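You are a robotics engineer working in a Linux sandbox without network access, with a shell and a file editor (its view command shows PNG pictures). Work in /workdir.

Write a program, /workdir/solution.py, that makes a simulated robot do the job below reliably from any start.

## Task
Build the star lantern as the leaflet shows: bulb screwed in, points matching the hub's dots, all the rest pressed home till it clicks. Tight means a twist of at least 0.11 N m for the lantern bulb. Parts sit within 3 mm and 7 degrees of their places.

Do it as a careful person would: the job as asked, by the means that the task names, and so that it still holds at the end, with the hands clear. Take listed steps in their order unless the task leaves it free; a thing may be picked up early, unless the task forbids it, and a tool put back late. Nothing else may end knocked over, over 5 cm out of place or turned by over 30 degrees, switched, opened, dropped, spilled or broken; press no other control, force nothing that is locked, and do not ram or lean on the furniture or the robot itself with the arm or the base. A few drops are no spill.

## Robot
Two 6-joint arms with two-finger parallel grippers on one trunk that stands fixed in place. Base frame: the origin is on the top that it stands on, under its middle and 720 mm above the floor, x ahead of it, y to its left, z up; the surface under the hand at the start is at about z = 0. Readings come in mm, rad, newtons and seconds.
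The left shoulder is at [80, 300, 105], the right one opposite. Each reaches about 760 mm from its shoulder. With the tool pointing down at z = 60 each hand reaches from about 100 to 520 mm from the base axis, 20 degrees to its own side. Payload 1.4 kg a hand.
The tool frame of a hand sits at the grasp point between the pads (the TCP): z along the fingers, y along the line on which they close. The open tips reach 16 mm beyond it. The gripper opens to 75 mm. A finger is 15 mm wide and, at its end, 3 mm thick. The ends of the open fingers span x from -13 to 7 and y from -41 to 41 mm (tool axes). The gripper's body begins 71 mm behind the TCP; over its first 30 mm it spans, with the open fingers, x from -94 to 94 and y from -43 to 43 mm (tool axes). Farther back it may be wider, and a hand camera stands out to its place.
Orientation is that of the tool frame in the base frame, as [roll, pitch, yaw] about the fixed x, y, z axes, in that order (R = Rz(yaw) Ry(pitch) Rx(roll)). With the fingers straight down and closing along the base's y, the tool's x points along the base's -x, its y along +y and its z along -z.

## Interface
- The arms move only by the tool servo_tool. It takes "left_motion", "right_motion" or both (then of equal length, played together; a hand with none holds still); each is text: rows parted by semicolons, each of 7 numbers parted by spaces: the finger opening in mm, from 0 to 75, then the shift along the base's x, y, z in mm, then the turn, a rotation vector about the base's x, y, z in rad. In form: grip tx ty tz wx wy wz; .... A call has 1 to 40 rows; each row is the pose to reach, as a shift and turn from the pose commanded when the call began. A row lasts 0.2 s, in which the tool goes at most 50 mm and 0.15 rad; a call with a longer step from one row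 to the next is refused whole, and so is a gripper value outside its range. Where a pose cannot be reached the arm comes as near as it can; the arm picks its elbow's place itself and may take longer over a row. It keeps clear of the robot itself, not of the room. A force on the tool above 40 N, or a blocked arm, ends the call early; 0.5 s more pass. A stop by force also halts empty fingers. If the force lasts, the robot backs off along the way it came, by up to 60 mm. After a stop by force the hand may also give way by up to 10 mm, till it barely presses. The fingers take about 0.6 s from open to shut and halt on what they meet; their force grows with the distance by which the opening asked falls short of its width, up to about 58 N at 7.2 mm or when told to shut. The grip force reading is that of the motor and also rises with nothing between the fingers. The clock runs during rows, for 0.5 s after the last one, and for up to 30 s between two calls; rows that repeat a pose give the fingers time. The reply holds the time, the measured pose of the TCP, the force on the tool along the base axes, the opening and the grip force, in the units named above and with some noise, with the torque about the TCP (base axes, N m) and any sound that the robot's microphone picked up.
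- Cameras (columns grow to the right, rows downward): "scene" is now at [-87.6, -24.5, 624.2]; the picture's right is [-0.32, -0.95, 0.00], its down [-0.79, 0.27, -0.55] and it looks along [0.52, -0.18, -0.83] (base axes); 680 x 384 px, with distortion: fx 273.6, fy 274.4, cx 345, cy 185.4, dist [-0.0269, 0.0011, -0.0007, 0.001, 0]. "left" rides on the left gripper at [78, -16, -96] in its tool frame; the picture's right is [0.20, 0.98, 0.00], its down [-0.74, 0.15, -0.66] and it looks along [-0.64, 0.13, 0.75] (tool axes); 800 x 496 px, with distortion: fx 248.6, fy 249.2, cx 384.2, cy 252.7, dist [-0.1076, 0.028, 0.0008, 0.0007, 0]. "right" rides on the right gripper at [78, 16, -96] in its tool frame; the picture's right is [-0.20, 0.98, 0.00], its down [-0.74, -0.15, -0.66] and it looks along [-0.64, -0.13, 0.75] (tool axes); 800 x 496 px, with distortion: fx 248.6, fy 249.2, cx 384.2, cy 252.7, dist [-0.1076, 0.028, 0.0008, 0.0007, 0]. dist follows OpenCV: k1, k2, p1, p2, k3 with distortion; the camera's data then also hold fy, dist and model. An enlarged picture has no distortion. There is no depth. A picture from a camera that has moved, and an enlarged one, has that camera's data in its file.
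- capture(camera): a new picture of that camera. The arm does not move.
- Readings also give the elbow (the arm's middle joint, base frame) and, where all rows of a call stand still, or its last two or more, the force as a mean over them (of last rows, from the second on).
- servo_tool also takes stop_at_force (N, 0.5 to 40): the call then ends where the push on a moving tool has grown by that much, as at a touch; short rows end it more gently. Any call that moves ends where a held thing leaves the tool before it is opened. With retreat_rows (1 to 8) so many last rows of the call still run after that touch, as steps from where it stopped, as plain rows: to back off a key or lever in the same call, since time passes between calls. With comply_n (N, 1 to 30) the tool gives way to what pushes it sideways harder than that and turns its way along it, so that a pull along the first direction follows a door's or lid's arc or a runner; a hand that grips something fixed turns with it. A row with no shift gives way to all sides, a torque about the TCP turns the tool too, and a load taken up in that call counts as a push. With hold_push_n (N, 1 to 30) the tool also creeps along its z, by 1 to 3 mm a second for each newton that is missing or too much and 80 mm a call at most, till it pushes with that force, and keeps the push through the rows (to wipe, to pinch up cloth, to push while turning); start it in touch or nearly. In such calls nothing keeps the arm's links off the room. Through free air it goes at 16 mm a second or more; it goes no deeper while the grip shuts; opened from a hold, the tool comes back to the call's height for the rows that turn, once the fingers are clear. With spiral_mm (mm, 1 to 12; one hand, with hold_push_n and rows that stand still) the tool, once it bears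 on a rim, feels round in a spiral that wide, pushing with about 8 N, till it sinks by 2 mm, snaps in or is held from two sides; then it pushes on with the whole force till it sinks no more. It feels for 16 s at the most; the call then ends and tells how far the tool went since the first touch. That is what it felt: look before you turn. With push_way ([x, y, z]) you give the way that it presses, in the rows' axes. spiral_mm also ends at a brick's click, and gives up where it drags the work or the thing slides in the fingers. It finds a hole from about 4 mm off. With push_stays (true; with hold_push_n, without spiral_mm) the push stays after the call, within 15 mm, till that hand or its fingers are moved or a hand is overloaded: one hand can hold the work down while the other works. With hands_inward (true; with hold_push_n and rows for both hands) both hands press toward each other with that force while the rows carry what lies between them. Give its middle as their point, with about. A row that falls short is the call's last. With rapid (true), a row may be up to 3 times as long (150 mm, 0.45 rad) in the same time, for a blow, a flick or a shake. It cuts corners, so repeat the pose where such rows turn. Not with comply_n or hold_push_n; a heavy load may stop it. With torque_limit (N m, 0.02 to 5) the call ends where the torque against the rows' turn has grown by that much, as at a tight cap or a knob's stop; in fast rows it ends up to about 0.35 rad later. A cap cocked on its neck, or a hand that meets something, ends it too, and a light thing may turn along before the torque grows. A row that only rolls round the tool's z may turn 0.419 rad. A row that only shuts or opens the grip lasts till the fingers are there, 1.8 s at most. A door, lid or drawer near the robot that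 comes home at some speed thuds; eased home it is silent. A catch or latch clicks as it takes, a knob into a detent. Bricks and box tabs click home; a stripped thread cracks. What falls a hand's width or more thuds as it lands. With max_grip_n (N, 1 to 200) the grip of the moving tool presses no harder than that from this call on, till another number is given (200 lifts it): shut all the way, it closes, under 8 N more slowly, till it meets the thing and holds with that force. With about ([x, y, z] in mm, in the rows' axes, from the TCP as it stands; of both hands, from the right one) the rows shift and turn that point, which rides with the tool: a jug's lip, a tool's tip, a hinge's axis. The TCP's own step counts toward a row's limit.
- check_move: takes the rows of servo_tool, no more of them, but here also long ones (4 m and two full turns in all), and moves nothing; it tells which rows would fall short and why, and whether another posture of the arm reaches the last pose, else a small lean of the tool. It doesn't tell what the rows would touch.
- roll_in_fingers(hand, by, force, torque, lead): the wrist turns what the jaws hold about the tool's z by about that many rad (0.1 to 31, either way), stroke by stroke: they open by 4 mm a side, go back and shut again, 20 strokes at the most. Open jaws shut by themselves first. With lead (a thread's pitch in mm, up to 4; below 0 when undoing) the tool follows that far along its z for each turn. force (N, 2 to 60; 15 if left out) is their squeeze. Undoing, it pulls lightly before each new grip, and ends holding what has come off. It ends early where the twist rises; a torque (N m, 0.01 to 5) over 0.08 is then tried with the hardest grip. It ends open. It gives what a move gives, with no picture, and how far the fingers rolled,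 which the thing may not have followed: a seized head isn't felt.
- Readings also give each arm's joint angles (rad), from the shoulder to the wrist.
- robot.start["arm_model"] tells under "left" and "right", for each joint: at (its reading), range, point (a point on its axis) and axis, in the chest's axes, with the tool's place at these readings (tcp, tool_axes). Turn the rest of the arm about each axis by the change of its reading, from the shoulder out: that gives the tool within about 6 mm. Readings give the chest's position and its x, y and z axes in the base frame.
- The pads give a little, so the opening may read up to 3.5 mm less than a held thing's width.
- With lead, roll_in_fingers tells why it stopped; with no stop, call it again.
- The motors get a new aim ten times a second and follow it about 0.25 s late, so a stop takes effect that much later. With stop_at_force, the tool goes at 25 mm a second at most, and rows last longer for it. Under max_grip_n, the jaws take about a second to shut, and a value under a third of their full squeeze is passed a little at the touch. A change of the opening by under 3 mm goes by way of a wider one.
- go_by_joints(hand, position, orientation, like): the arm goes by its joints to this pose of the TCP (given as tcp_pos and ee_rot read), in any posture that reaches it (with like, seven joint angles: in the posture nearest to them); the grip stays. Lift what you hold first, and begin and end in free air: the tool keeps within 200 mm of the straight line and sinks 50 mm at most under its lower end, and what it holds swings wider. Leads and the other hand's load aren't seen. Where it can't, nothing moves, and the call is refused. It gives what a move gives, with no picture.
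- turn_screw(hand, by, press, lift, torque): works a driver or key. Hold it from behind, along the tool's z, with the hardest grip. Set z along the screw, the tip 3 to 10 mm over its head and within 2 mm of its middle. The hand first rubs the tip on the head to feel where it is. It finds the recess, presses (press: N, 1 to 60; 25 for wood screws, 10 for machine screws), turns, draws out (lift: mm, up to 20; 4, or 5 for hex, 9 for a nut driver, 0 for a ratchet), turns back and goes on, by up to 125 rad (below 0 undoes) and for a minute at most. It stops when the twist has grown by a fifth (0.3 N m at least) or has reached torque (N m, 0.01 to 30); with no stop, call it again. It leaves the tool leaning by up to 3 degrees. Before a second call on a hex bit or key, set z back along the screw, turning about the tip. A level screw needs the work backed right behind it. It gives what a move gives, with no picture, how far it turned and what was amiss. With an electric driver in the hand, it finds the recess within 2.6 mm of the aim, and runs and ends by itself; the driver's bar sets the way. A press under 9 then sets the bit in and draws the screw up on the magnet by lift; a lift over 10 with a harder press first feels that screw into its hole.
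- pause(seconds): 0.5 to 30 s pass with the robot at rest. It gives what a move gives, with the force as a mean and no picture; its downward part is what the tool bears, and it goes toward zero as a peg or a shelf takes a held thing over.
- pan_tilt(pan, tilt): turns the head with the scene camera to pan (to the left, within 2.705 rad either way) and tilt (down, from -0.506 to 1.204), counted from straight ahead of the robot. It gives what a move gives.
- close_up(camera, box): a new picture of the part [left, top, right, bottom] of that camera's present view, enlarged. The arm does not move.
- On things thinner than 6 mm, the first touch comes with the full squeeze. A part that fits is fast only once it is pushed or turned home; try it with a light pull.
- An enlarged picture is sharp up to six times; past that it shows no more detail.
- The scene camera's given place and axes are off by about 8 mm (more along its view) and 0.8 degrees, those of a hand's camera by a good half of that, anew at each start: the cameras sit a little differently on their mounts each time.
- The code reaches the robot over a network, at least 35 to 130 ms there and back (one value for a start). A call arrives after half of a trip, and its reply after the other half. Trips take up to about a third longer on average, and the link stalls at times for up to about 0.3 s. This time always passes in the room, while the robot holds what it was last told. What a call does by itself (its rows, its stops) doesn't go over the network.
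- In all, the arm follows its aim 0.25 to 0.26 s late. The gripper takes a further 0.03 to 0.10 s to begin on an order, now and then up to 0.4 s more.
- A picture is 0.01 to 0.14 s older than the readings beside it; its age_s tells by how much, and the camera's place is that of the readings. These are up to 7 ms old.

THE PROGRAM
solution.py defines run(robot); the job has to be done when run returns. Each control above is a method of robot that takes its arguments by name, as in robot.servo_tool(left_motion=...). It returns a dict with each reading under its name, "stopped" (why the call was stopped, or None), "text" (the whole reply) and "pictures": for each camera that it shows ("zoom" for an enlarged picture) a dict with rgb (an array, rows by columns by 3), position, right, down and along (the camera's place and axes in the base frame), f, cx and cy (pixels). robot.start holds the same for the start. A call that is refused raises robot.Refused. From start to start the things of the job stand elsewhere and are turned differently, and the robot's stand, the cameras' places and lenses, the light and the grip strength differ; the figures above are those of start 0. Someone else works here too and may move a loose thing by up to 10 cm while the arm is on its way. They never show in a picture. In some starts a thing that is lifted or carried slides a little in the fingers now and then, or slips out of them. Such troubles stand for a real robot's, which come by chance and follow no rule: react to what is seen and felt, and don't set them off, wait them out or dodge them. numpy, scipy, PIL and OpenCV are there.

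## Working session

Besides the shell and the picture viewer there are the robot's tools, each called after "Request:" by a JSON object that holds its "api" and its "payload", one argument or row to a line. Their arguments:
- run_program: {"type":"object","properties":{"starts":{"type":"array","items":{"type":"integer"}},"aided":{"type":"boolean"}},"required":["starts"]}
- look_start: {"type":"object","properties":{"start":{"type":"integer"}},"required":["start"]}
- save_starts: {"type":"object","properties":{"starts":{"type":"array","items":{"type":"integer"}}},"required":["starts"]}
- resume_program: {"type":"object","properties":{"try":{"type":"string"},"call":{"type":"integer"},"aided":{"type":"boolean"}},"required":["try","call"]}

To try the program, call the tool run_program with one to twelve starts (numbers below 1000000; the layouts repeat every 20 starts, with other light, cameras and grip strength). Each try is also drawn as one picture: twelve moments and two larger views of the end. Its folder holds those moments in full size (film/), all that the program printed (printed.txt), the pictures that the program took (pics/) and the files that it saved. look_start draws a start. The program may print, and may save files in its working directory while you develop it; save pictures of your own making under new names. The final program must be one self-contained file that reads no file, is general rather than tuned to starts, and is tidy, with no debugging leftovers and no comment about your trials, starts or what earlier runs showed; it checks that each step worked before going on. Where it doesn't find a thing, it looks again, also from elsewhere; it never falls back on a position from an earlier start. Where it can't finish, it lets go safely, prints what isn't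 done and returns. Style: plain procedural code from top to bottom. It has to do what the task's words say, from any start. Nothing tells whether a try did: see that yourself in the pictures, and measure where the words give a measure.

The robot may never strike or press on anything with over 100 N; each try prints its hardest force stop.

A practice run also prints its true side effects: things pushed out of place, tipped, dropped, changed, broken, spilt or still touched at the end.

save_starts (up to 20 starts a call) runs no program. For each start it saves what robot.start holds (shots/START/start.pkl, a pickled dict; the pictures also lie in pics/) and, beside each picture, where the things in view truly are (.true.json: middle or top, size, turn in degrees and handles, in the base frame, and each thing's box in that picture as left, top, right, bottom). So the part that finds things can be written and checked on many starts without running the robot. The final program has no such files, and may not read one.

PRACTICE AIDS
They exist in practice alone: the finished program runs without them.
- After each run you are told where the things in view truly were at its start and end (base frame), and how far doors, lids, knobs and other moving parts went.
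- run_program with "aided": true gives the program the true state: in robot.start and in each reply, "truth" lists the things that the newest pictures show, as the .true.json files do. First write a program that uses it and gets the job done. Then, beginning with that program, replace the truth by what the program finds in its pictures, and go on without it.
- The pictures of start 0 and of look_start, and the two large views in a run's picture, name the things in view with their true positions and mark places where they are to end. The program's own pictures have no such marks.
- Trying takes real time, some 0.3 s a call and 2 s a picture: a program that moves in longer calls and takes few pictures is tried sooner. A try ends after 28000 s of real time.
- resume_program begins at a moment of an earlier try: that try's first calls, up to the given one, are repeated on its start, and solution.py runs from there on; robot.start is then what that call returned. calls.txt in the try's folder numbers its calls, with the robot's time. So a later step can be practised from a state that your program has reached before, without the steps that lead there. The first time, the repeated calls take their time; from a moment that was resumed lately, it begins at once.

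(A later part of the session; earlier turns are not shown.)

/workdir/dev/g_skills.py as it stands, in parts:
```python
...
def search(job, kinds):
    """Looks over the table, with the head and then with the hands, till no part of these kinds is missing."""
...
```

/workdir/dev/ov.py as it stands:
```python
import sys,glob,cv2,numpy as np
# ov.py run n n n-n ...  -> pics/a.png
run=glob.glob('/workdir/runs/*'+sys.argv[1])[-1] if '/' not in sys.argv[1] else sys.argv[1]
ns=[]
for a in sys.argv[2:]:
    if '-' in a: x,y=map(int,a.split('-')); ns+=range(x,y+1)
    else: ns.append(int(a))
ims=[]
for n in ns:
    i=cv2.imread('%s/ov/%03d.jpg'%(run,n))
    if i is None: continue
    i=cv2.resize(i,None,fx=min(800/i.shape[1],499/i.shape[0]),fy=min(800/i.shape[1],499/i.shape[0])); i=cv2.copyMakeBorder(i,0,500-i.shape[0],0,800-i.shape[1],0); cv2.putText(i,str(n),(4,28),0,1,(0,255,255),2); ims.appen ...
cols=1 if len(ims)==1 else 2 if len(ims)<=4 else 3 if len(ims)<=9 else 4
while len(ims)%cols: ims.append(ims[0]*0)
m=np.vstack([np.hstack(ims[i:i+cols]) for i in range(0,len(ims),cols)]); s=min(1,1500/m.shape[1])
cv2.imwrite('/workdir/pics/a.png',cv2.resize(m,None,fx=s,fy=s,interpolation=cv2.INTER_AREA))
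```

```bash
cd /workdir; for r in 013_start4 013_start15; do echo == $r; grep -v "recognise\|moved, off\|fingers \|hub " runs/$r/log.txt | cut -d']' -f2- | sed 's/  */ /g; s/\.0,/,/g' | cut -c1-150 | awk '/PLAN battery/{exit} {print}' | head -64; done
```

```text
== 013_start4
 PLAN bulb right (18, 0, 0) 0 0.0
 seen from above bulb [-0.4 2.1 1.1] [-0.1 -0.1 -0. ]
 approach 24 quality 0.71 off [-0.9 0.1 0.6]
 approach 0 quality 0.55 off [-1.6 0.5 -0.8]
 gripped bulb 16.8 27.0
 held bulb 0.41 [ 0.5 -0.2 -1.3] [-0. 0.1 0. ]
 CHECKPOINT hover bulb real 95
 TRIAL bulb tilt 0 way [-0.51 -0.86 0. ]
 touch [ 2.47 -0.64 0.34] [ 0.1 -0.1 0. ]
 END [ 2.49 -0.67 0.28] [-0.1 -0.4 0. ]
 TRIAL bulb tilt 10 way [ 0.86 -0.51 0. ]
 touch [-2.35 0.45 -0.09] [ 5. 8.7 -0. ]
 END [-0.14 -0.2 -4.19] [ 0.8 0.5 -0. ]
 CHECKPOINT in bulb real 125
 press 3 [-0.21 -0.2 -5.5 ] [ 0.8 0.6 -0. ]
 press 6 [-0.79 0.24 -6. ] [ 0.9 0.7 -0. ]
 unloaded [ 0.05 -0.33 -4.24] [ 0.5 -0. 0. ]
 SCREW range -38.03524069995837 104.46475930004162 121.96475930004164 ([333, -50, 40.0], -8, 0)
 stroke 0 8 17.6 7.0 z 42.2 ([333, -50, 40.0], -8, 0)
 yaw 82 82.6 z 39.1 M [0.05, 0.02, 0.09] [ 6.86 6.14 1.05 -1.55 1.67 -0.34] ([333, -50, 39.0], -47, 0)
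 yaw 42 42.3 z 38.6 M [0.02, 0.05, 0.12] [ 5.15 4.58 0.5 -1.09 1.36 -0.08] ([333, -50, 39.0], -88, 0)
 yaw 2 2.7 z 38.6 M [-0.02, 0.02, 0.09] [-9.66 -6.69 -3.08 1.73 -2.15 -0.58] ([333, -50, 39.0], -127, 0)
 yaw -38 -37.8 z 38.1 M [0.07, -0.02, 0.03] [-9.56 -6.34 -2.94 1.77 -2.15 -0.66] ([333, -49, 39.0], -168, 0)
 stroke 1 8 17.6 5.8 z 38.0 ([333, -50, 39.0], -168, 0)
 yaw 82 82.8 z 35.2 M [-0.04, -0.1, 0.09] [ 5.83 5.94 0.48 -1.44 1.42 -0.37] ([333, -50, 39.0], 154, 0)
 yaw 42 42.3 z 34.6 M [-0.05, -0.06, 0.07] [ 3.62 3.54 -0.27 -0.82 0.95 -0.09] ([333, -50, 38.0], 113, 0)
 yaw 2 2.5 z 34.4 M [-0.03, 0.06, 0.09] [-7.17 -5.67 -2.27 1.47 -1.63 -0.46] ([333, -50, 38.0], 74, 0)
 yaw -38 -37.5 z 34.0 M [-0.03, -0.03, 0.09] [-12.58 -8.71 -3.97 2.37 -2.91 -0.9 ] ([333, -50, 38.0], 34, 0)
 stroke 2 8 17.6 6.0 z 34.1 ([333, -50, 38.0], 34, 0)
 yaw 82 82.8 z 30.8 M [0.02, 0.02, 0.06] [ 6.45 5.96 0.79 -1.46 1.59 -0.37] ([333, -50, 38.0], -4, 0)
 yaw 42 43.3 z 30.7 M [0, 0.02, 0.15] [ 3.08 2.82 -0.69 -0.53 0.74 -0.26] ([333, -50, 38.0], -54, 0)
 yaw 2 3.0 z 30.9 M [0, 0.1, 0.11] [-7.67 -6.78 -2.73 1.73 -2.01 -0.61] ([333, -50, 37.0], -80, 0)
 yaw -38 -36.7 z 30.4 M [-0.07, -0.03, 0.07] [-8.7 -7.78 -2.48 1.71 -2.31 -0.87] ([333, -50, 37.0], -117, 0)
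 stroke 3 8 17.6 7.0 z 30.5 ([334, -50, 37.0], -116, 0)
 yaw 82 82.7 z 29.3 M [-0.01, -0.05, 0.06] [ 5.47 5.79 -0.57 -1.28 1.39 -0.34] ([333, -50, 37.0], -155, 0)
 yaw 42 51.1 z 28.6 M [-0.01, -0.02, 1.42] [ 7.01 6.55 0.23 -1.43 1.76 -1.5 ] ([333, -50, 37.0], 176, 0)
 yaw 2 28.2 z 29.0 M [-0.71, -0.08, 3.89] [-7.34 -7.44 -3.4 1.91 -1.66 -4.31] ([326, -52, 37.0], 157, 0)
 yaw -38 -7.0 z 28.9 M [-0.44, 0.22, 4.79] [-15.87 -12.75 -5.71 3.17 -3.71 -5.77] ([309, -49, 37.0], 123, 0)
 stroke 4 8 29.6 5.5 z 29.4 ([310, -49, 38.0], -136, 1)
 yaw 82 88.5 z 30.5 M [0.03, -0.08, 0.17] [-1.45 -4.9 -5.85 1.42 -1.21 -1.01] ([310, -49, 37.0], -153, 0)
 yaw 42 49.0 z 32.8 M [-0.07, 0.12, 0.09] [-30.41 -36.69 -17.4 8.22 -7.77 -1.72] ([311, -48, 39.0], 166, 3)
 yaw 2 9.5 z 32.3 M [0, -0.01, 0.1] [-74.94 -70.11 -29.44 16.02 -17.18 -5.26] ([311, -49, 39.0], 126, 3)
 yaw -38 -29.4 z 31.3 M [-0.03, -0.01, 0.13] [-80.02 -61.91 -29.09 15.11 -18.58 -7.46] ([311, -49, 39.0], 106, 3)
 stroke 5 8 7.0 8.1 z 36.8 ([309, -49, 37.0], 111, 0)
 yaw 82 84.6 z 34.0 M [0.04, 0, 0.28] [ 3.85 2.11 -0.32 -0.69 1.09 -0.54] ([309, -49, 37.0], 109, 0)
 yaw 42 46.4 z 33.5 M [0.04, -0.07, 0.43] [-5.12 -6.02 -4.08 1.53 -1.02 -0.76] ([309, -49, 37.0], 109, 0)
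 yaw 2 5.2 z 34.1 M [0, 0, 0.29] [-30.92 -23.27 -12.03 6.29 -7.07 -1.43] ([309, -49, 37.0], 110, 0)
 TEXT stopped in row 4 (right hand): the held thing left the tool; the commanded pose is now the measured one stopped in row 4 (right hand): the held 
 yaw -38 -0.6 z 36.0 M [-0.01, 0.04, -0.02] [-0. -0. -0. -0. 0. -0.] ([309, -49, 37.0], 110, 0)
 stroke 6 12 4.3 13.8 z 36.2 ([309, -49, 37.0], 111, 0)
 yaw 82 84.5 z 32.1 M [0.08, -0.09, 0.4] [-0.09 1.18 -1.14 -0.51 0.03 -0.49] ([309, -49, 37.0], 109, 0)
 yaw 42 47.3 z 32.2 M [-0.03, -0.21, 0.73] [ 9.65 11.43 3. -2.94 2.35 -0.79] ([309, -49, 37.0], 109, 0)
 yaw 2 8.3 z 33.1 M [-0.09, 0.02, 1.08] [16.09 17.54 7.16 -4.17 3.87 -0.42] ([309, -49, 37.0], 109, 0)
 yaw -38 -34.8 z 33.2 M [0.05, -0.1, 0.37] [19.39 19.06 6.2 -4.07 4.34 0.52] ([309, -49, 37.0], 110, 0)
 stroke 7 16 7.4 34.0 z 32.8 ([309, -49, 37.0], 107, 0)
 yaw 82 84.5 z 31.3 M [0.08, -0.08, 0.36] [ 8.14 10.63 1.34 -2.57 2.22 -0.71] ([309, -49, 37.0], 105, 0)
 yaw 42 48.4 z 31.4 M [0.16, -0.13, 1.04] [22.8 24.21 7.22 -5.95 5.6 -0.87] ([309, -49, 37.0], 105, 0)
 yaw 2 8.8 z 32.2 M [0.12, -0.06, 0.95] [28.85 28.54 11.13 -7. 6.97 0.04] ([309, -49, 37.0], 105, 0)
 yaw -38 -29.1 z 32.2 M [0.04, -0.16, 1.36] [35.18 31.52 11.68 -7.54 8.61 0.3 ] ([309, -49, 37.0], 105, 0)
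 stroke 8 24 10.1 24.2 z 31.6 ([309, -49, 37.0], 95, 0)
 yaw 82 84.8 z 30.2 M [0.06, -0.23, 0.4] [12.44 17.94 3.49 -4.28 3.3 -0.89] ([309, -49, 37.0], 93, 0)
 yaw 42 47.5 z 30.3 M [-0.04, -0.23, 0.84] [31.97 34.26 11.07 -8.47 7.79 -0.47] ([309, -49, 37.0], 93, 0)
 yaw 2 22.6 z 31.1 M [-0.35, -0.08, 3.27] [ 43.04 41.85 17.64 -10.54 10.98 -1.87] ([309, -49, 37.0], 92, 0)
 yaw -38 -27.9 z 30.9 M [0.04, -0.3, 1.6] [ 55.41 47.32 19.73 -11.88 13.77 1.22] ([309, -48, 37.0], 93, 0)
== 013_start15
 PLAN bulb right (18, 0, 0) 0 0.0
 seen from above bulb [-1. -3.6 0.5] [-0.2 -0.4 0.1]
 approach 24 quality 0.80 off [-1.2 -1.3 -0.7]
 approach 0 quality 0.74 off [-1.3 -1. -0.7]
 gripped bulb 16.7 27.5
 held bulb 0.51 [ 0.5 -0.4 -0.5] [-0.6 0.1 -0. ]
 CHECKPOINT hover bulb real 97
 TRIAL bulb tilt 0 way [-0.71 -0.7 0. ]
 touch [-0.48 0.43 -0.35] [-0.2 0.1 0. ]
 END [-0.39 0.07 -3.92] [-0.2 0. 0. ]
 TRIAL bulb tilt 10 way [-0.7 0.71 -0. ]
 touch [ 0.4 -2.51 1.42] [-6.3 -7. 0. ]
 END [-0.39 -0.09 -3.99] [-0.8 0.2 0. ]
 CHECKPOINT in bulb real 131
 press 3 [-0.29 -0.58 -4.95] [-0.9 0.2 0. ]
 press 6 [-0.29 -0.85 -5.51] [-1.1 0.3 0. ]
 unloaded [-0.62 -0.14 -4. ] [-0.9 0.8 0. ]
 SCREW range -42.7314288106659 -0.23142881066590423 117.2685711893341 ([383, -100, 40.0], -26, 1)
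 stroke 0 8 17.3 7.7 z 41.0 ([383, -100, 40.0], -27, 0)
 yaw 77 78.0 z 38.0 M [0.01, 0.02, 0.07] [10.56 6.46 1.89 -1.56 2.58 -0.47] ([383, -100, 39.0], -65, 0)
 yaw 37 37.7 z 37.0 M [0, -0.16, 0.11] [ 6.82 3.54 0.76 -0.83 1.62 -0.12] ([383, -100, 39.0], -106, 0)
 yaw -3 -2.1 z 37.4 M [0.07, -0.02, 0.11] [-5.93 -4.49 -1.94 1.02 -1.54 -0.36] ([383, -100, 39.0], -145, 0)
 yaw -43 -42.4 z 37.5 M [-0.02, 0.07, 0.09] [-7.98 -5.44 -2.44 1.34 -1.95 -0.5 ] ([383, -100, 39.0], 175, 0)
 stroke 1 8 17.6 7.4 z 37.4 ([382, -100, 39.0], 176, 0)
 yaw 77 77.9 z 35.9 M [-0.05, 0.07, 0.11] [10.84 6.53 1.25 -1.44 2.71 -0.47] ([383, -99, 39.0], 137, 0)
 yaw 37 37.9 z 35.3 M [-0.03, -0.01, 0.12] [ 7.99 3.55 0.16 -0.81 1.85 -0.14] ([383, -99, 38.0], 98, 0)
 yaw -3 -1.8 z 35.8 M [-0.11, 0.03, 0.12] [-9.06 -7.44 -4.1 1.88 -2.29 -0.5 ] ([383, -100, 38.0], 58, 0)
 yaw -43 -41.8 z 34.9 M [0.06, -0.05, 0.07] [-11.9 -7.48 -4.13 1.88 -2.97 -0.81] ([383, -100, 38.0], 19, 0)
 stroke 2 8 17.6 5.9 z 35.3 ([383, -100, 38.0], 19, 0)
 yaw 77 78.3 z 32.7 M [0.03, 0.02, 0.09] [14.27 9.87 2.97 -2.26 3.58 -0.63] ([383, -99, 38.0], -20, 0)
 yaw 37 37.9 z 32.3 M [-0.03, 0.04, 0.12] [ 9.54 5. 1.14 -1.17 2.28 -0.13] ([383, -100, 38.0], -60, 0)
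 yaw -3 -2.0 z 32.4 M [-0.08, 0.1, 0.09] [-8.7 -6.64 -3.16 1.67 -2.18 -0.46] ([383, -100, 37.0], -100, 0)
 yaw -43 -41.6 z 32.2 M [-0.11, 0.02, 0.11] [-14.57 -8.55 -4.66 2.21 -3.59 -0.96] ([383, -100, 37.0], -139, 0)
 stroke 3 8 17.6 5.2 z 32.3 ([383, -100, 37.0], -139, 0)
 yaw 77 77.9 z 30.2 M [-0.04, -0.04, 0.1] [11.78 7.91 1.67 -1.8 2.93 -0.49] ([382, -100, 37.0], -178, 0)
 yaw 37 38.1 z 29.7 M [-0.01, 0.03, 0.1] [ 8.95 4.62 0.68 -1.09 2.12 -0.17] ([383, -100, 37.0], 142, 0)
 yaw -3 -1.5 z 30.0 M [0.08, -0.03, 0.12] [-7.13 -5.76 -2.79 1.44 -1.81 -0.48] ([383, -100, 37.0], 103, 0)
 yaw -43 -41.7 z 30.1 M [0.03, 0.08, 0.1] [-11.21 -7.58 -4.03 1.94 -2.79 -0.75] ([383, -100, 36.0], 63, 0)
 stroke 4 8 17.3 10.1 z 30.1 ([383, -101, 36.0], 64, 0)
 yaw 77 78.2 z 28.6 M [-0.01, 0.01, 0.08] [14.68 9.38 2.36 -2.23 3.64 -0.62] ([383, -100, 36.0], 25, 0)
 yaw 37 49.8 z 27.9 M [-0.01, 0.02, 1.88] [ 8.43 4.53 0.33 -0.93 2.1 -2.07] ([383, -100, 36.0], 1, 0)
 yaw -3 22.3 z 28.6 M [-0.1, -0.07, 3.7] [-12.11 -9.16 -4.84 2.46 -2.83 -4.13] ([377, -100, 36.0], -23, 0)
 yaw -43 -41.1 z 31.9 M [0.06, -0.02, 0.12] [-9.7 -7.22 -6.15 1.96 -2.79 -0.83] ([366, -97, 39.0], -75, 3)
 stroke 5 8 17.3 10.9 z 32.3 ([368, -97, 39.0], -63, 3)
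 yaw 77 78.3 z 32.1 M [-0.04, -0.02, 0.08] [ 6.44 2.56 -2.09 -0.64 1.01 -0.36] ([370, -99, 38.0], -102, 3)
 yaw 37 38.0 z 32.2 M [-0.14, 0.04, 0.09] [-2.99 -4.43 -5. 0.99 -1.28 -0.24] ([371, -99, 38.0], -142, 3)
 yaw -3 -0.6 z 29.3 M [0.07, 0.05, 0.2] [-23.17 -15.29 -7.71 3.67 -6.06 -1.32] ([369, -99, 36.0], 173, 0)
 yaw -43 -40.2 z 29.7 M [-0.07, 0.15, 0.2] [-27.78 -15.72 -8.83 3.8 -7.32 -2.21] ([369, -99, 35.0], 163, 0)
 stroke 6 12 17.6 14.7 z 33.5 ([385, -100, 38.0], -174, 3)
 yaw 77 78.2 z 32.4 M [0, -0.13, 0.09] [ 7.64 3.89 -0.52 -0.96 1.8 -0.38] ([382, -94, 39.0], 146, 2)
 yaw 37 38.1 z 31.9 M [0.04, 0.04, 0.11] [-0.83 -2.76 -3.31 0.6 -0.3 -0.19] ([386, -97, 38.0], 105, 3)
 yaw -3 -1.7 z 31.8 M [0.06, -0.03, 0.09] [-18.13 -11.98 -6.79 2.98 -4.48 -0.87] ([385, -97, 38.0], 66, 3)
 yaw -43 -41.1 z 31.5 M [0.01, -0.18, 0.13] [-21.37 -12.2 -8.14 3.29 -5.5 -1.34] ([379, -105, 38.0], 26, 3)
 stroke 7 16 17.3 13.2 z 32.0 ([378, -94, 38.0], 78, 2)
 yaw 77 78.3 z 32.1 M [0.11, -0.11, 0.12] [ 6.93 3.22 -1.19 -0.84 1.69 -0.38] ([385, -88, 38.0], 38, 3)
 yaw 37 38.3 z 31.6 M [-0.07, 0.01, 0.06] [-0.02 -2.3 -3.61 0.44 -0.15 -0.22] ([389, -93, 38.0], -4, 3)
 yaw -3 -1.3 z 31.9 M [-0.01, 0.05, 0.13] [-20.85 -14.04 -8.43 3.47 -5.1 -1.03] ([392, -95, 38.0], -43, 3)
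 yaw -43 -41.2 z 31.6 M [0.17, -0.07, 0.19] [-22.53 -12.61 -8.46 3.21 -5.65 -1.47] ([388, -103, 37.0], -83, 2)
 stroke 8 24 17.0 19.7 z 33.1 ([382, -92, 37.0], -70, 3)
 yaw 77 78.2 z 33.4 M [0.11, -0.14, 0.16] [ 8.74 5. -0.75 -1.17 2.02 -0.42] ([382, -88, 38.0], -110, 1)
 yaw 37 39.2 z 32.9 M [-0.21, -0.13, 0.19] [ 5.83 -1.93 -1.91 -0.13 1.23 -0.28] ([391, -78, 38.0], -149, 3)
 yaw -3 -1.3 z 33.8 M [0.15, -0.06, 0.13] [-13.8 -11.46 -6.67 2.6 -3.51 -0.78] ([394, -93, 38.0], 174, 2)
 yaw -43 -41.6 z 32.8 M [-0.08, 0.28, 0.27] [-13.76 -8.89 -5.14 2.1 -3.19 -0.86] ([400, -103, 37.0], 135, 3)
 stroke 9 40 16.7 35.0 z 32.8 ([386, -102, 37.0], 169, 2)
```

```bash
cd /workdir; for r in 013_start18 013_start9 013_start10; do echo == $r; grep -v "recognise\|moved, off\|fingers \|hub \|CHECKP" runs/$r/log.txt | cut -d']' -f2- | sed 's/  */ /g; s/\.0,/,/g' | cut -c1-110 | awk '/TRIAL|PLAN|press 4|TEXT|RESULT|NOT/{printf "\n"} {printf "%s |", $0}'; echo; done
```

```text
== 013_start18
 no way right None True |
 PLAN red point right (54, 0, 0) 7 3.9 | no way right [1.39255685 0.55835325 1.30656298 1.21048118 1.79054889 1.65761619] True |
 PLAN red point right (54, 0, 0) 7 9.9 | no way right [1.39255685 0.55835325 1.30656298 1.21048118 1.79054889 1.65761619] True |
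 NOT FETCHED red point |
 NOT FETCHED loop |
 PLAN green point right (54, 180, 0) 0 0.1 | seen from above green point [0.5 1.1 1.8] [0.1 0.8 0.2] | approach 17 quality 0.65 off [ 0.9 -0.7 -1.5] | approach 0 quality 0.64 off [ 0. -0. 0.7] | gripped green point 53.2 27.3 | held green point 0.62 [ 1.6 -0.7 -3.7] [0. 0.2 0.8] |
 TRIAL green point tilt 0 way [-0.81 0.59 0. ] | touch [-0.08 -0.4 -2.89] [ 0.5 0.6 -0.2] | END [-0.11 -0.4 -2.93] [ 0.4 0.3 -0.2] |
 TRIAL green point tilt 7 way [-0.81 0.58 -0. ] | touch [ 0.22 -1.73 -1.07] [4.1 5.7 0.1] | END [-0.65 -0.36 -2.77] [0.1 0.4 0.1] |
 TRIAL green point tilt 0 way [-0.81 0.58 -0. ] | touch [-0.39 0.88 -0.86] [ 0.3 -0.1 0.4] | END [-0.27 -0.2 -2.63] [-0.2 -0.1 -0. ] |
 TRIAL green point tilt 7 way [-0.81 0.59 -0. ] | touch [ 0.49 -1.4 -1.55] [4. 6. 0.] | END [-0.72 -0.36 -2.7 ] [0.2 0.5 0.1] |
 press 4 [-0.52 -0.88 -2.8 ] [0.2 0.5 0. ] | press 8 [-0.53 -0.89 -3.11] [0.1 0.6 0. ] | press 12 [-0.41 -0.78 -3.41] [0.1 0.6 0.1] | press 16 [-0.21 -1.1 -3.61] [0.1 0.6 0. ] | press 20 [-0.31 -0.78 -3.81] [0.1 0.6 0.1] | press 25 [-2.47 -1.51 -6.54] [-0.1 1.2 0. ] | press 30 [-2.87 -1.29 -7.77] [-0.1 1.3 0. ] | unloaded [-0.56 -0.38 -3. ] [ 0.4 0.4 -0.1] |
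 RESULT green point 0.70 [-0.19 0.05 -0.03] [ 1.22 1.3 -0.76] |
 PLAN tassel right (13.7, 0, 12) -12 13.5 | seen from above tassel [ 2.8 5.7 -2. ] [14. -1.9 2.4] |
 NOT FETCHED tassel | END real 210 |
== 013_start9

 PLAN yellow point right (54, 0, 0) 7 2.0 | seen from above yellow point [1.9 3.2 0.7] [ 0.6 -0. 0.1] | approach 17 quality 0.56 off [-1.6 0.5 -4. ] | approach 0 quality 0.59 off [-0.6 -1.2 1.4] | gripped yellow point 54.2 26.2 | held yellow point 0.40 [ 0.6 -0.2 -1. ] [ 2.2 0.4 -0.6] |
 TRIAL yellow point tilt 0 way [0.31 0.95 0. ] | touch [-0.74 2.34 0.86] [-0. -0.1 0.2] | END [-0.83 2.28 0.78] [ 0. -0.1 0.2] |
 TRIAL yellow point tilt 7 way [0.32 0.95 0. ] | touch [-0.29 -0.05 -0.25] [ 6.7 -2.3 0.2] | END [-0.21 0.21 -5.38] [ 0.3 0.2 -0.2] |
 TRIAL yellow point tilt 0 way [0.32 0.95 0. ] | touch [-0.62 0.48 -1.36] [-0.1 -0. -0. ] | END [-0.32 0.39 -5.18] [-0.1 0.1 0.1] |
 TRIAL yellow point tilt 7 way [0.32 0.95 0. ] | touch [-0.78 -0.19 -1.5 ] [ 6.8 -2.3 0. ] | END [-0.34 0.31 -5.4 ] [ 0.4 0.1 -0.1] |
 press 4 [-0.35 0.55 -6.03] [ 0.5 0.2 -0.1] | press 8 [-0.58 1.38 -6.82] [ 0.6 0.3 -0.1] | press 12 [-0.94 1.63 -7.81] [ 1. 0.4 -0.1] | press 16 [ -1.25 2.28 -11.63] [ 1.2 0.6 -0. ] | press 20 [ -1.47 2.65 -12.45] [ 1.7 0.9 -0. ] | press 25 [ -2.68 2.56 -14.4 ] [ 1.9 1.3 -0. ] | press 30 [ -3.74 2.39 -18.39] [1.8 1.9 0. ] | unloaded [-0.7 0.84 -9.42] [ 1.7 0.8 -0.2] |
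 RESULT yellow point 0.47 [-0.64 -0.17 0.7 ] [-0.3 -0.01 1.34] |
 PLAN green point right (54, 0, 12) 0 2.6 | seen from above green point [-1.4 9.9 2.2] [-0.2 0.7 -0.2] | approach 17 quality 0.79 off [-2.2 -0.2 0.7] | approach 0 quality 0.75 off [ 1.2 -0.6 1. ] | gripped green point 53.0 26.9 | held green point 0.75 [ 1.1 -0.6 -1.4] [ 0.1 0.1 -0.1] |
 TRIAL green point tilt 0 way [-0.81 0.59 -0. ] | touch [-0.08 -0.23 -4.06] [0.2 0.1 0.1] | END [-0.47 0. -6.11] [-0. 0.4 0.2] |
 TRIAL green point tilt 7 way [-0.81 0.59 -0.01] | touch [-0.43 0.05 -3.69] [4.4 6.2 0.3] | END [-0.36 -0.07 -7.57] [0.6 0.7 0.6] |
 TRIAL green point tilt 0 way [-0.8 0.59 -0.01] | touch [-0.43 0.02 -3.96] [0.2 0.6 0.1] | END [-0.5 0.03 -6.48] [0.3 0.5 0. ] |
 TRIAL green point tilt 7 way [-0.81 0.59 -0. ] | touch [-0.14 -0.24 -3.53] [4.1 6.3 0. ] | END [-0.5 -0.02 -7.59] [0.7 0.8 0.5] |
 press 4 [-0.97 0.35 -8.97] [0.9 1. 0.4] | press 8 [ -1.84 1.01 -10.16] [1.2 1.1 0.4] | press 12 [ -2.89 1.64 -10.9 ] [1.3 1.3 0.3] | press 16 [ -3.95 0.95 -12.13] [1.3 1.7 0.3] | press 20 [ -6.13 0.57 -16.01] [1.1 2.3 0.4] | press 25 [ -7.16 1.64 -17.56] [1.2 2.6 0.6] | press 30 [ -7.81 1.97 -18.4 ] [1.3 2.7 0.5] | unloaded [-0.5 0.01 -8.12] [0.8 0.8 0.4] |
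 RESULT green point 0.74 [ 0.21 -0.68 1.32] [ 0.31 -0.8 1.15] |
 PLAN ring right (71.2, 0, 0) 0 0.0 | seen from above ring [-5.1 -5.9 0.1] [-0.3 0.4 -0.6] | approach 18 quality 0.74 off [-2. -1.3 -0.5] | approach 0 quality 0.75 off [ 0.8 -0.6 1.8] | approach 0 quality 0.75 off [ 0.5 -0.1 1.7] | gripped ring 69.8 27.0 | held ring 0.73 [-0.4 -0.5 0.1] [-0.2 -0.1 -0. ] |
 TRIAL ring tilt 0 way [-0.7 0.71 0. ] | touch [-0.7 -0.13 -1. ] [-0.1 -0.1 0. ] | END [-0.59 -0.13 -5.96] [-0.1 0. 0. ] |
 TRIAL ring tilt 4 way [-0.7 0.71 0. ] | touch [ 0.66 -2.36 0.52] [ 2.6 2.4 -0. ] | END [-0.49 -0.18 -5.74] [ 0.4 0.1 -0. ] |
 TRIAL ring tilt 0 way [-0.71 -0.7 -0. ] | touch [-0.12 0.98 0.47] [ 0. -0.1 0. ] | END [-0.14 0.83 0.33] [-0. -0.1 0. ] |
 TRIAL ring tilt 4 way [0.72 0.7 0. ] | touch [-1. -2.15 -0.14] [ 2.8 -2.7 0. ] |
 TEXT None heard: snap [0.9, 0, 0.3] [-4.8, -2.1, 1.0] | END [ 0.06 -0.12 -7.07] [ 0.3 0.1 -0. ] |
 press 4 [ 0.9 0.13 -7.59] [ 0.4 -0. 0. ] | press 8 [ 0.71 0.32 -8.49] [ 0.4 -0. 0. ] | press 12 [ 0.79 0.29 -8.87] [ 0.3 0. -0. ] | press 16 [ 0.68 0.1 -9.67] [ 0.3 0. -0. ] | press 20 [ 0.73 -0.47 -10.35] [ 0.3 0.1 -0. ] | press 25 [ -1.07 -0.6 -12.18] [ 0.2 0.4 -0. ] | press 30 [ -1.72 -0.63 -16.09] [ 0.1 0.8 -0. ] | unloaded [-0.15 -0.08 -9.43] [-0. -0.1 0. ] |
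 RESULT ring 0.63 [-0. -0.1 2.08] [ 0.13 -0.53 0. ] |
 PLAN dome right (17.4, 0, 0) 0 0.9 | seen from above dome [-9.4 -7.7 1. ] [-0.8 -0.1 0.3] | approach 18 quality 0.93 off [-0.5 -1.4 -0.9] | approach 0 quality 0.89 off [ 0.5 -1.5 0.1] | gripped dome 16.8 27.3 | held dome 0.88 [ 1. -0.3 -1.7] [-0.2 -0.4 0. ] |
 TRIAL dome tilt 0 way [ 0.7 -0.71 0. ] | touch [-0.34 2.43 3.14] [ 0.5 0. -0. ] | END [-0.33 4.08 2.21] [ 1. -0. 0.] |
 TRIAL dome tilt 4 way [-0.01 -1. -0. ] | touch [2.36 2.66 6.8 ] [-3.6 -0.9 0. ] | END [ 3.57 -0.67 4.36] [-0.3 -1.7 0. ] |
 TRIAL dome tilt 0 way [0.01 1. 0.01] | touch [1.46 2.9 3.12] [ 0.4 -0.3 0. ] | END [1.73 2.98 3.12] [ 0.7 -0.6 0. ] |
 TRIAL dome tilt 4 way [0.71 0.7 0.01] | touch [-2.07 -1.25 2.42] [ 3. -2.7 0. ] | END [ 0.14 1.11 -9.09] [ 0.4 1. -0. ] |
 TEXT None heard: snap [0.2, -0.6, 0.0] [-0.5, 0.1, 4.4] |
 press 4 [ 0.06 0.62 -13.76] [ 0.4 1.1 -0. ] | press 8 [ -0.73 0.57 -15.23] [ 0.3 1.3 -0. ] | press 12 [ -1.46 0.58 -15.9 ] [ 0.3 1.4 -0. ] | press 16 [ -2.33 0.89 -16.77] [ 0.3 1.4 -0. ] | press 20 [ -4.1 0.18 -18.4 ] [ 0.1 1.8 -0. ] | press 25 [ -5.74 -0.07 -22.25] [ 0.1 2.3 -0. ] | press 30 [ -5.72 -0.75 -23.65] [ 0.1 2.3 -0. ] | unloaded [ -0.25 1.11 -14.45] [ 0.6 0.2 -0. ] |
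 RESULT dome 0.70 [-0.09 0.59 2.76] [ 0.1 -0.37 0. ] | END real 504 |
== 013_start10
 no way right None True |
 PLAN red point left (54, 0, -24) 0 7.2 | seen from above red point [ 1.3 4.8 -0.4] [-0.1 0.3 -0. ] | approach 17 quality 0.61 off [0.4 0.8 0.9] | approach 0 quality 0.52 off [-1. -0.4 -1.3] | gripped red point 53.1 28.6 | held red point 0.52 [-2.7 0.5 -0.1] [ 0.4 -0.1 0.1] |
 TRIAL red point tilt 0 way [ 1. -0.01 0. ] | touch [-0.38 -0.93 6.04] [-0.5 -0.4 -0.3] | END [-0.09 -0.97 5. ] [-0.6 -0.5 -0.3] |
 TRIAL red point tilt 7 way [ 1. -0.01 0. ] | touch [ 0.66 0.75 -2.6 ] [ 0.1 -7.1 -0.2] | END [ 5.23 -1.48 -2.21] [ 0.3 -1.9 0.4] |
 TRIAL red point tilt 0 way [ 1. -0.01 0. ] | touch [ 0.92 0.29 -2.7 ] [ 0.1 -0.3 -0.1] | END [ 1.08 0.28 -2.86] [ 0.1 -0.3 0. ] |
 TRIAL red point tilt 7 way [ 1. -0.01 0. ] | touch [ 0.63 -0.91 -2.43] [-0.5 -7.4 -0.1] | END [ 3.98 -1.08 -2.28] [ 0.1 -1.4 0. ] |
 TRIAL red point tilt 7 way [ 1. -0.01 -0. ] | touch [ 0.65 0.61 -2.32] [-0. -7.6 0.1] | END [ 4.14 -0.42 -2.26] [-0.1 -1.7 0.2] |
 TRIAL red point tilt 7 way [ 1. -0.01 -0. ] | touch [ 0.61 -0.47 -2.21] [-0.3 -7.3 -0.2] | END [ 3.06 -0.92 -2.25] [-0. -1.6 0. ] |
 TRIAL red point tilt 7 way [ 1. -0.01 0. ] | touch [-0.92 -0.14 6. ] [-0.5 -7.3 -0.1] | END [ 3.65 -1.18 -2.37] [ 0.1 -1.5 0.2] | END real 205 |
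```

```bash
cd /workdir; grep -h "heard" runs/013*/log.txt | cut -c1-100; grep -h "held\|approach\|gripped" runs/013_start10/log.txt runs/013_start18/log.txt | cut -c1-100; grep -v "recognise\|moved, off\|fingers \|hub " runs/013_start15/log.txt | awk '/PLAN battery/{f=1} f' | head; python3 - <<'EOF'
import re,subprocess
for r,o in (('013_start10','b'),('013_start18','c')):
    L=open('/workdir/runs/%s/log.txt'%r).read()
    n=int(re.search(r'p(\d+)\] held',L).group(1))
    subprocess.run(['python3','dev/ov.py',r,str(n-1),str(n),str(n+3),str(n+6)]); subprocess.run(['cp','pics/a.png','pics/%s.png'%o])
EOF
```

```text
[213 225s p82] TEXT None heard: snap [0.9, 0.0, 0.3] [-4.8, -2.1, 1.0]
[272 287s p102] TEXT None heard: snap [0.2, -0.6, 0.0] [-0.5, 0.1, 4.4]
[47 61s p26] approach 17 quality 0.61 off [0.4 0.8 0.9]
[49 62s p27] approach 0 quality 0.52 off [-1.  -0.4 -1.3]
[50 64s p27] gripped red point 53.1 28.6
[52 65s p28] held red point 0.52 [-2.7  0.5 -0.1] [ 0.4 -0.1  0.1]
[56 65s p33] approach 17 quality 0.65 off [ 0.9 -0.7 -1.5]
[58 67s p34] approach 0 quality 0.64 off [ 0.  -0.   0.7]
[59 68s p34] gripped green point 53.2 27.3
[61 70s p35] held green point 0.62 [ 1.6 -0.7 -3.7] [0.  0.2 0.8]
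[181 338s p46] PLAN battery right (12, 0, -30) 0 5.5
[184 343s p48] NOT FETCHED battery
[184 343s p48] END real 594
```

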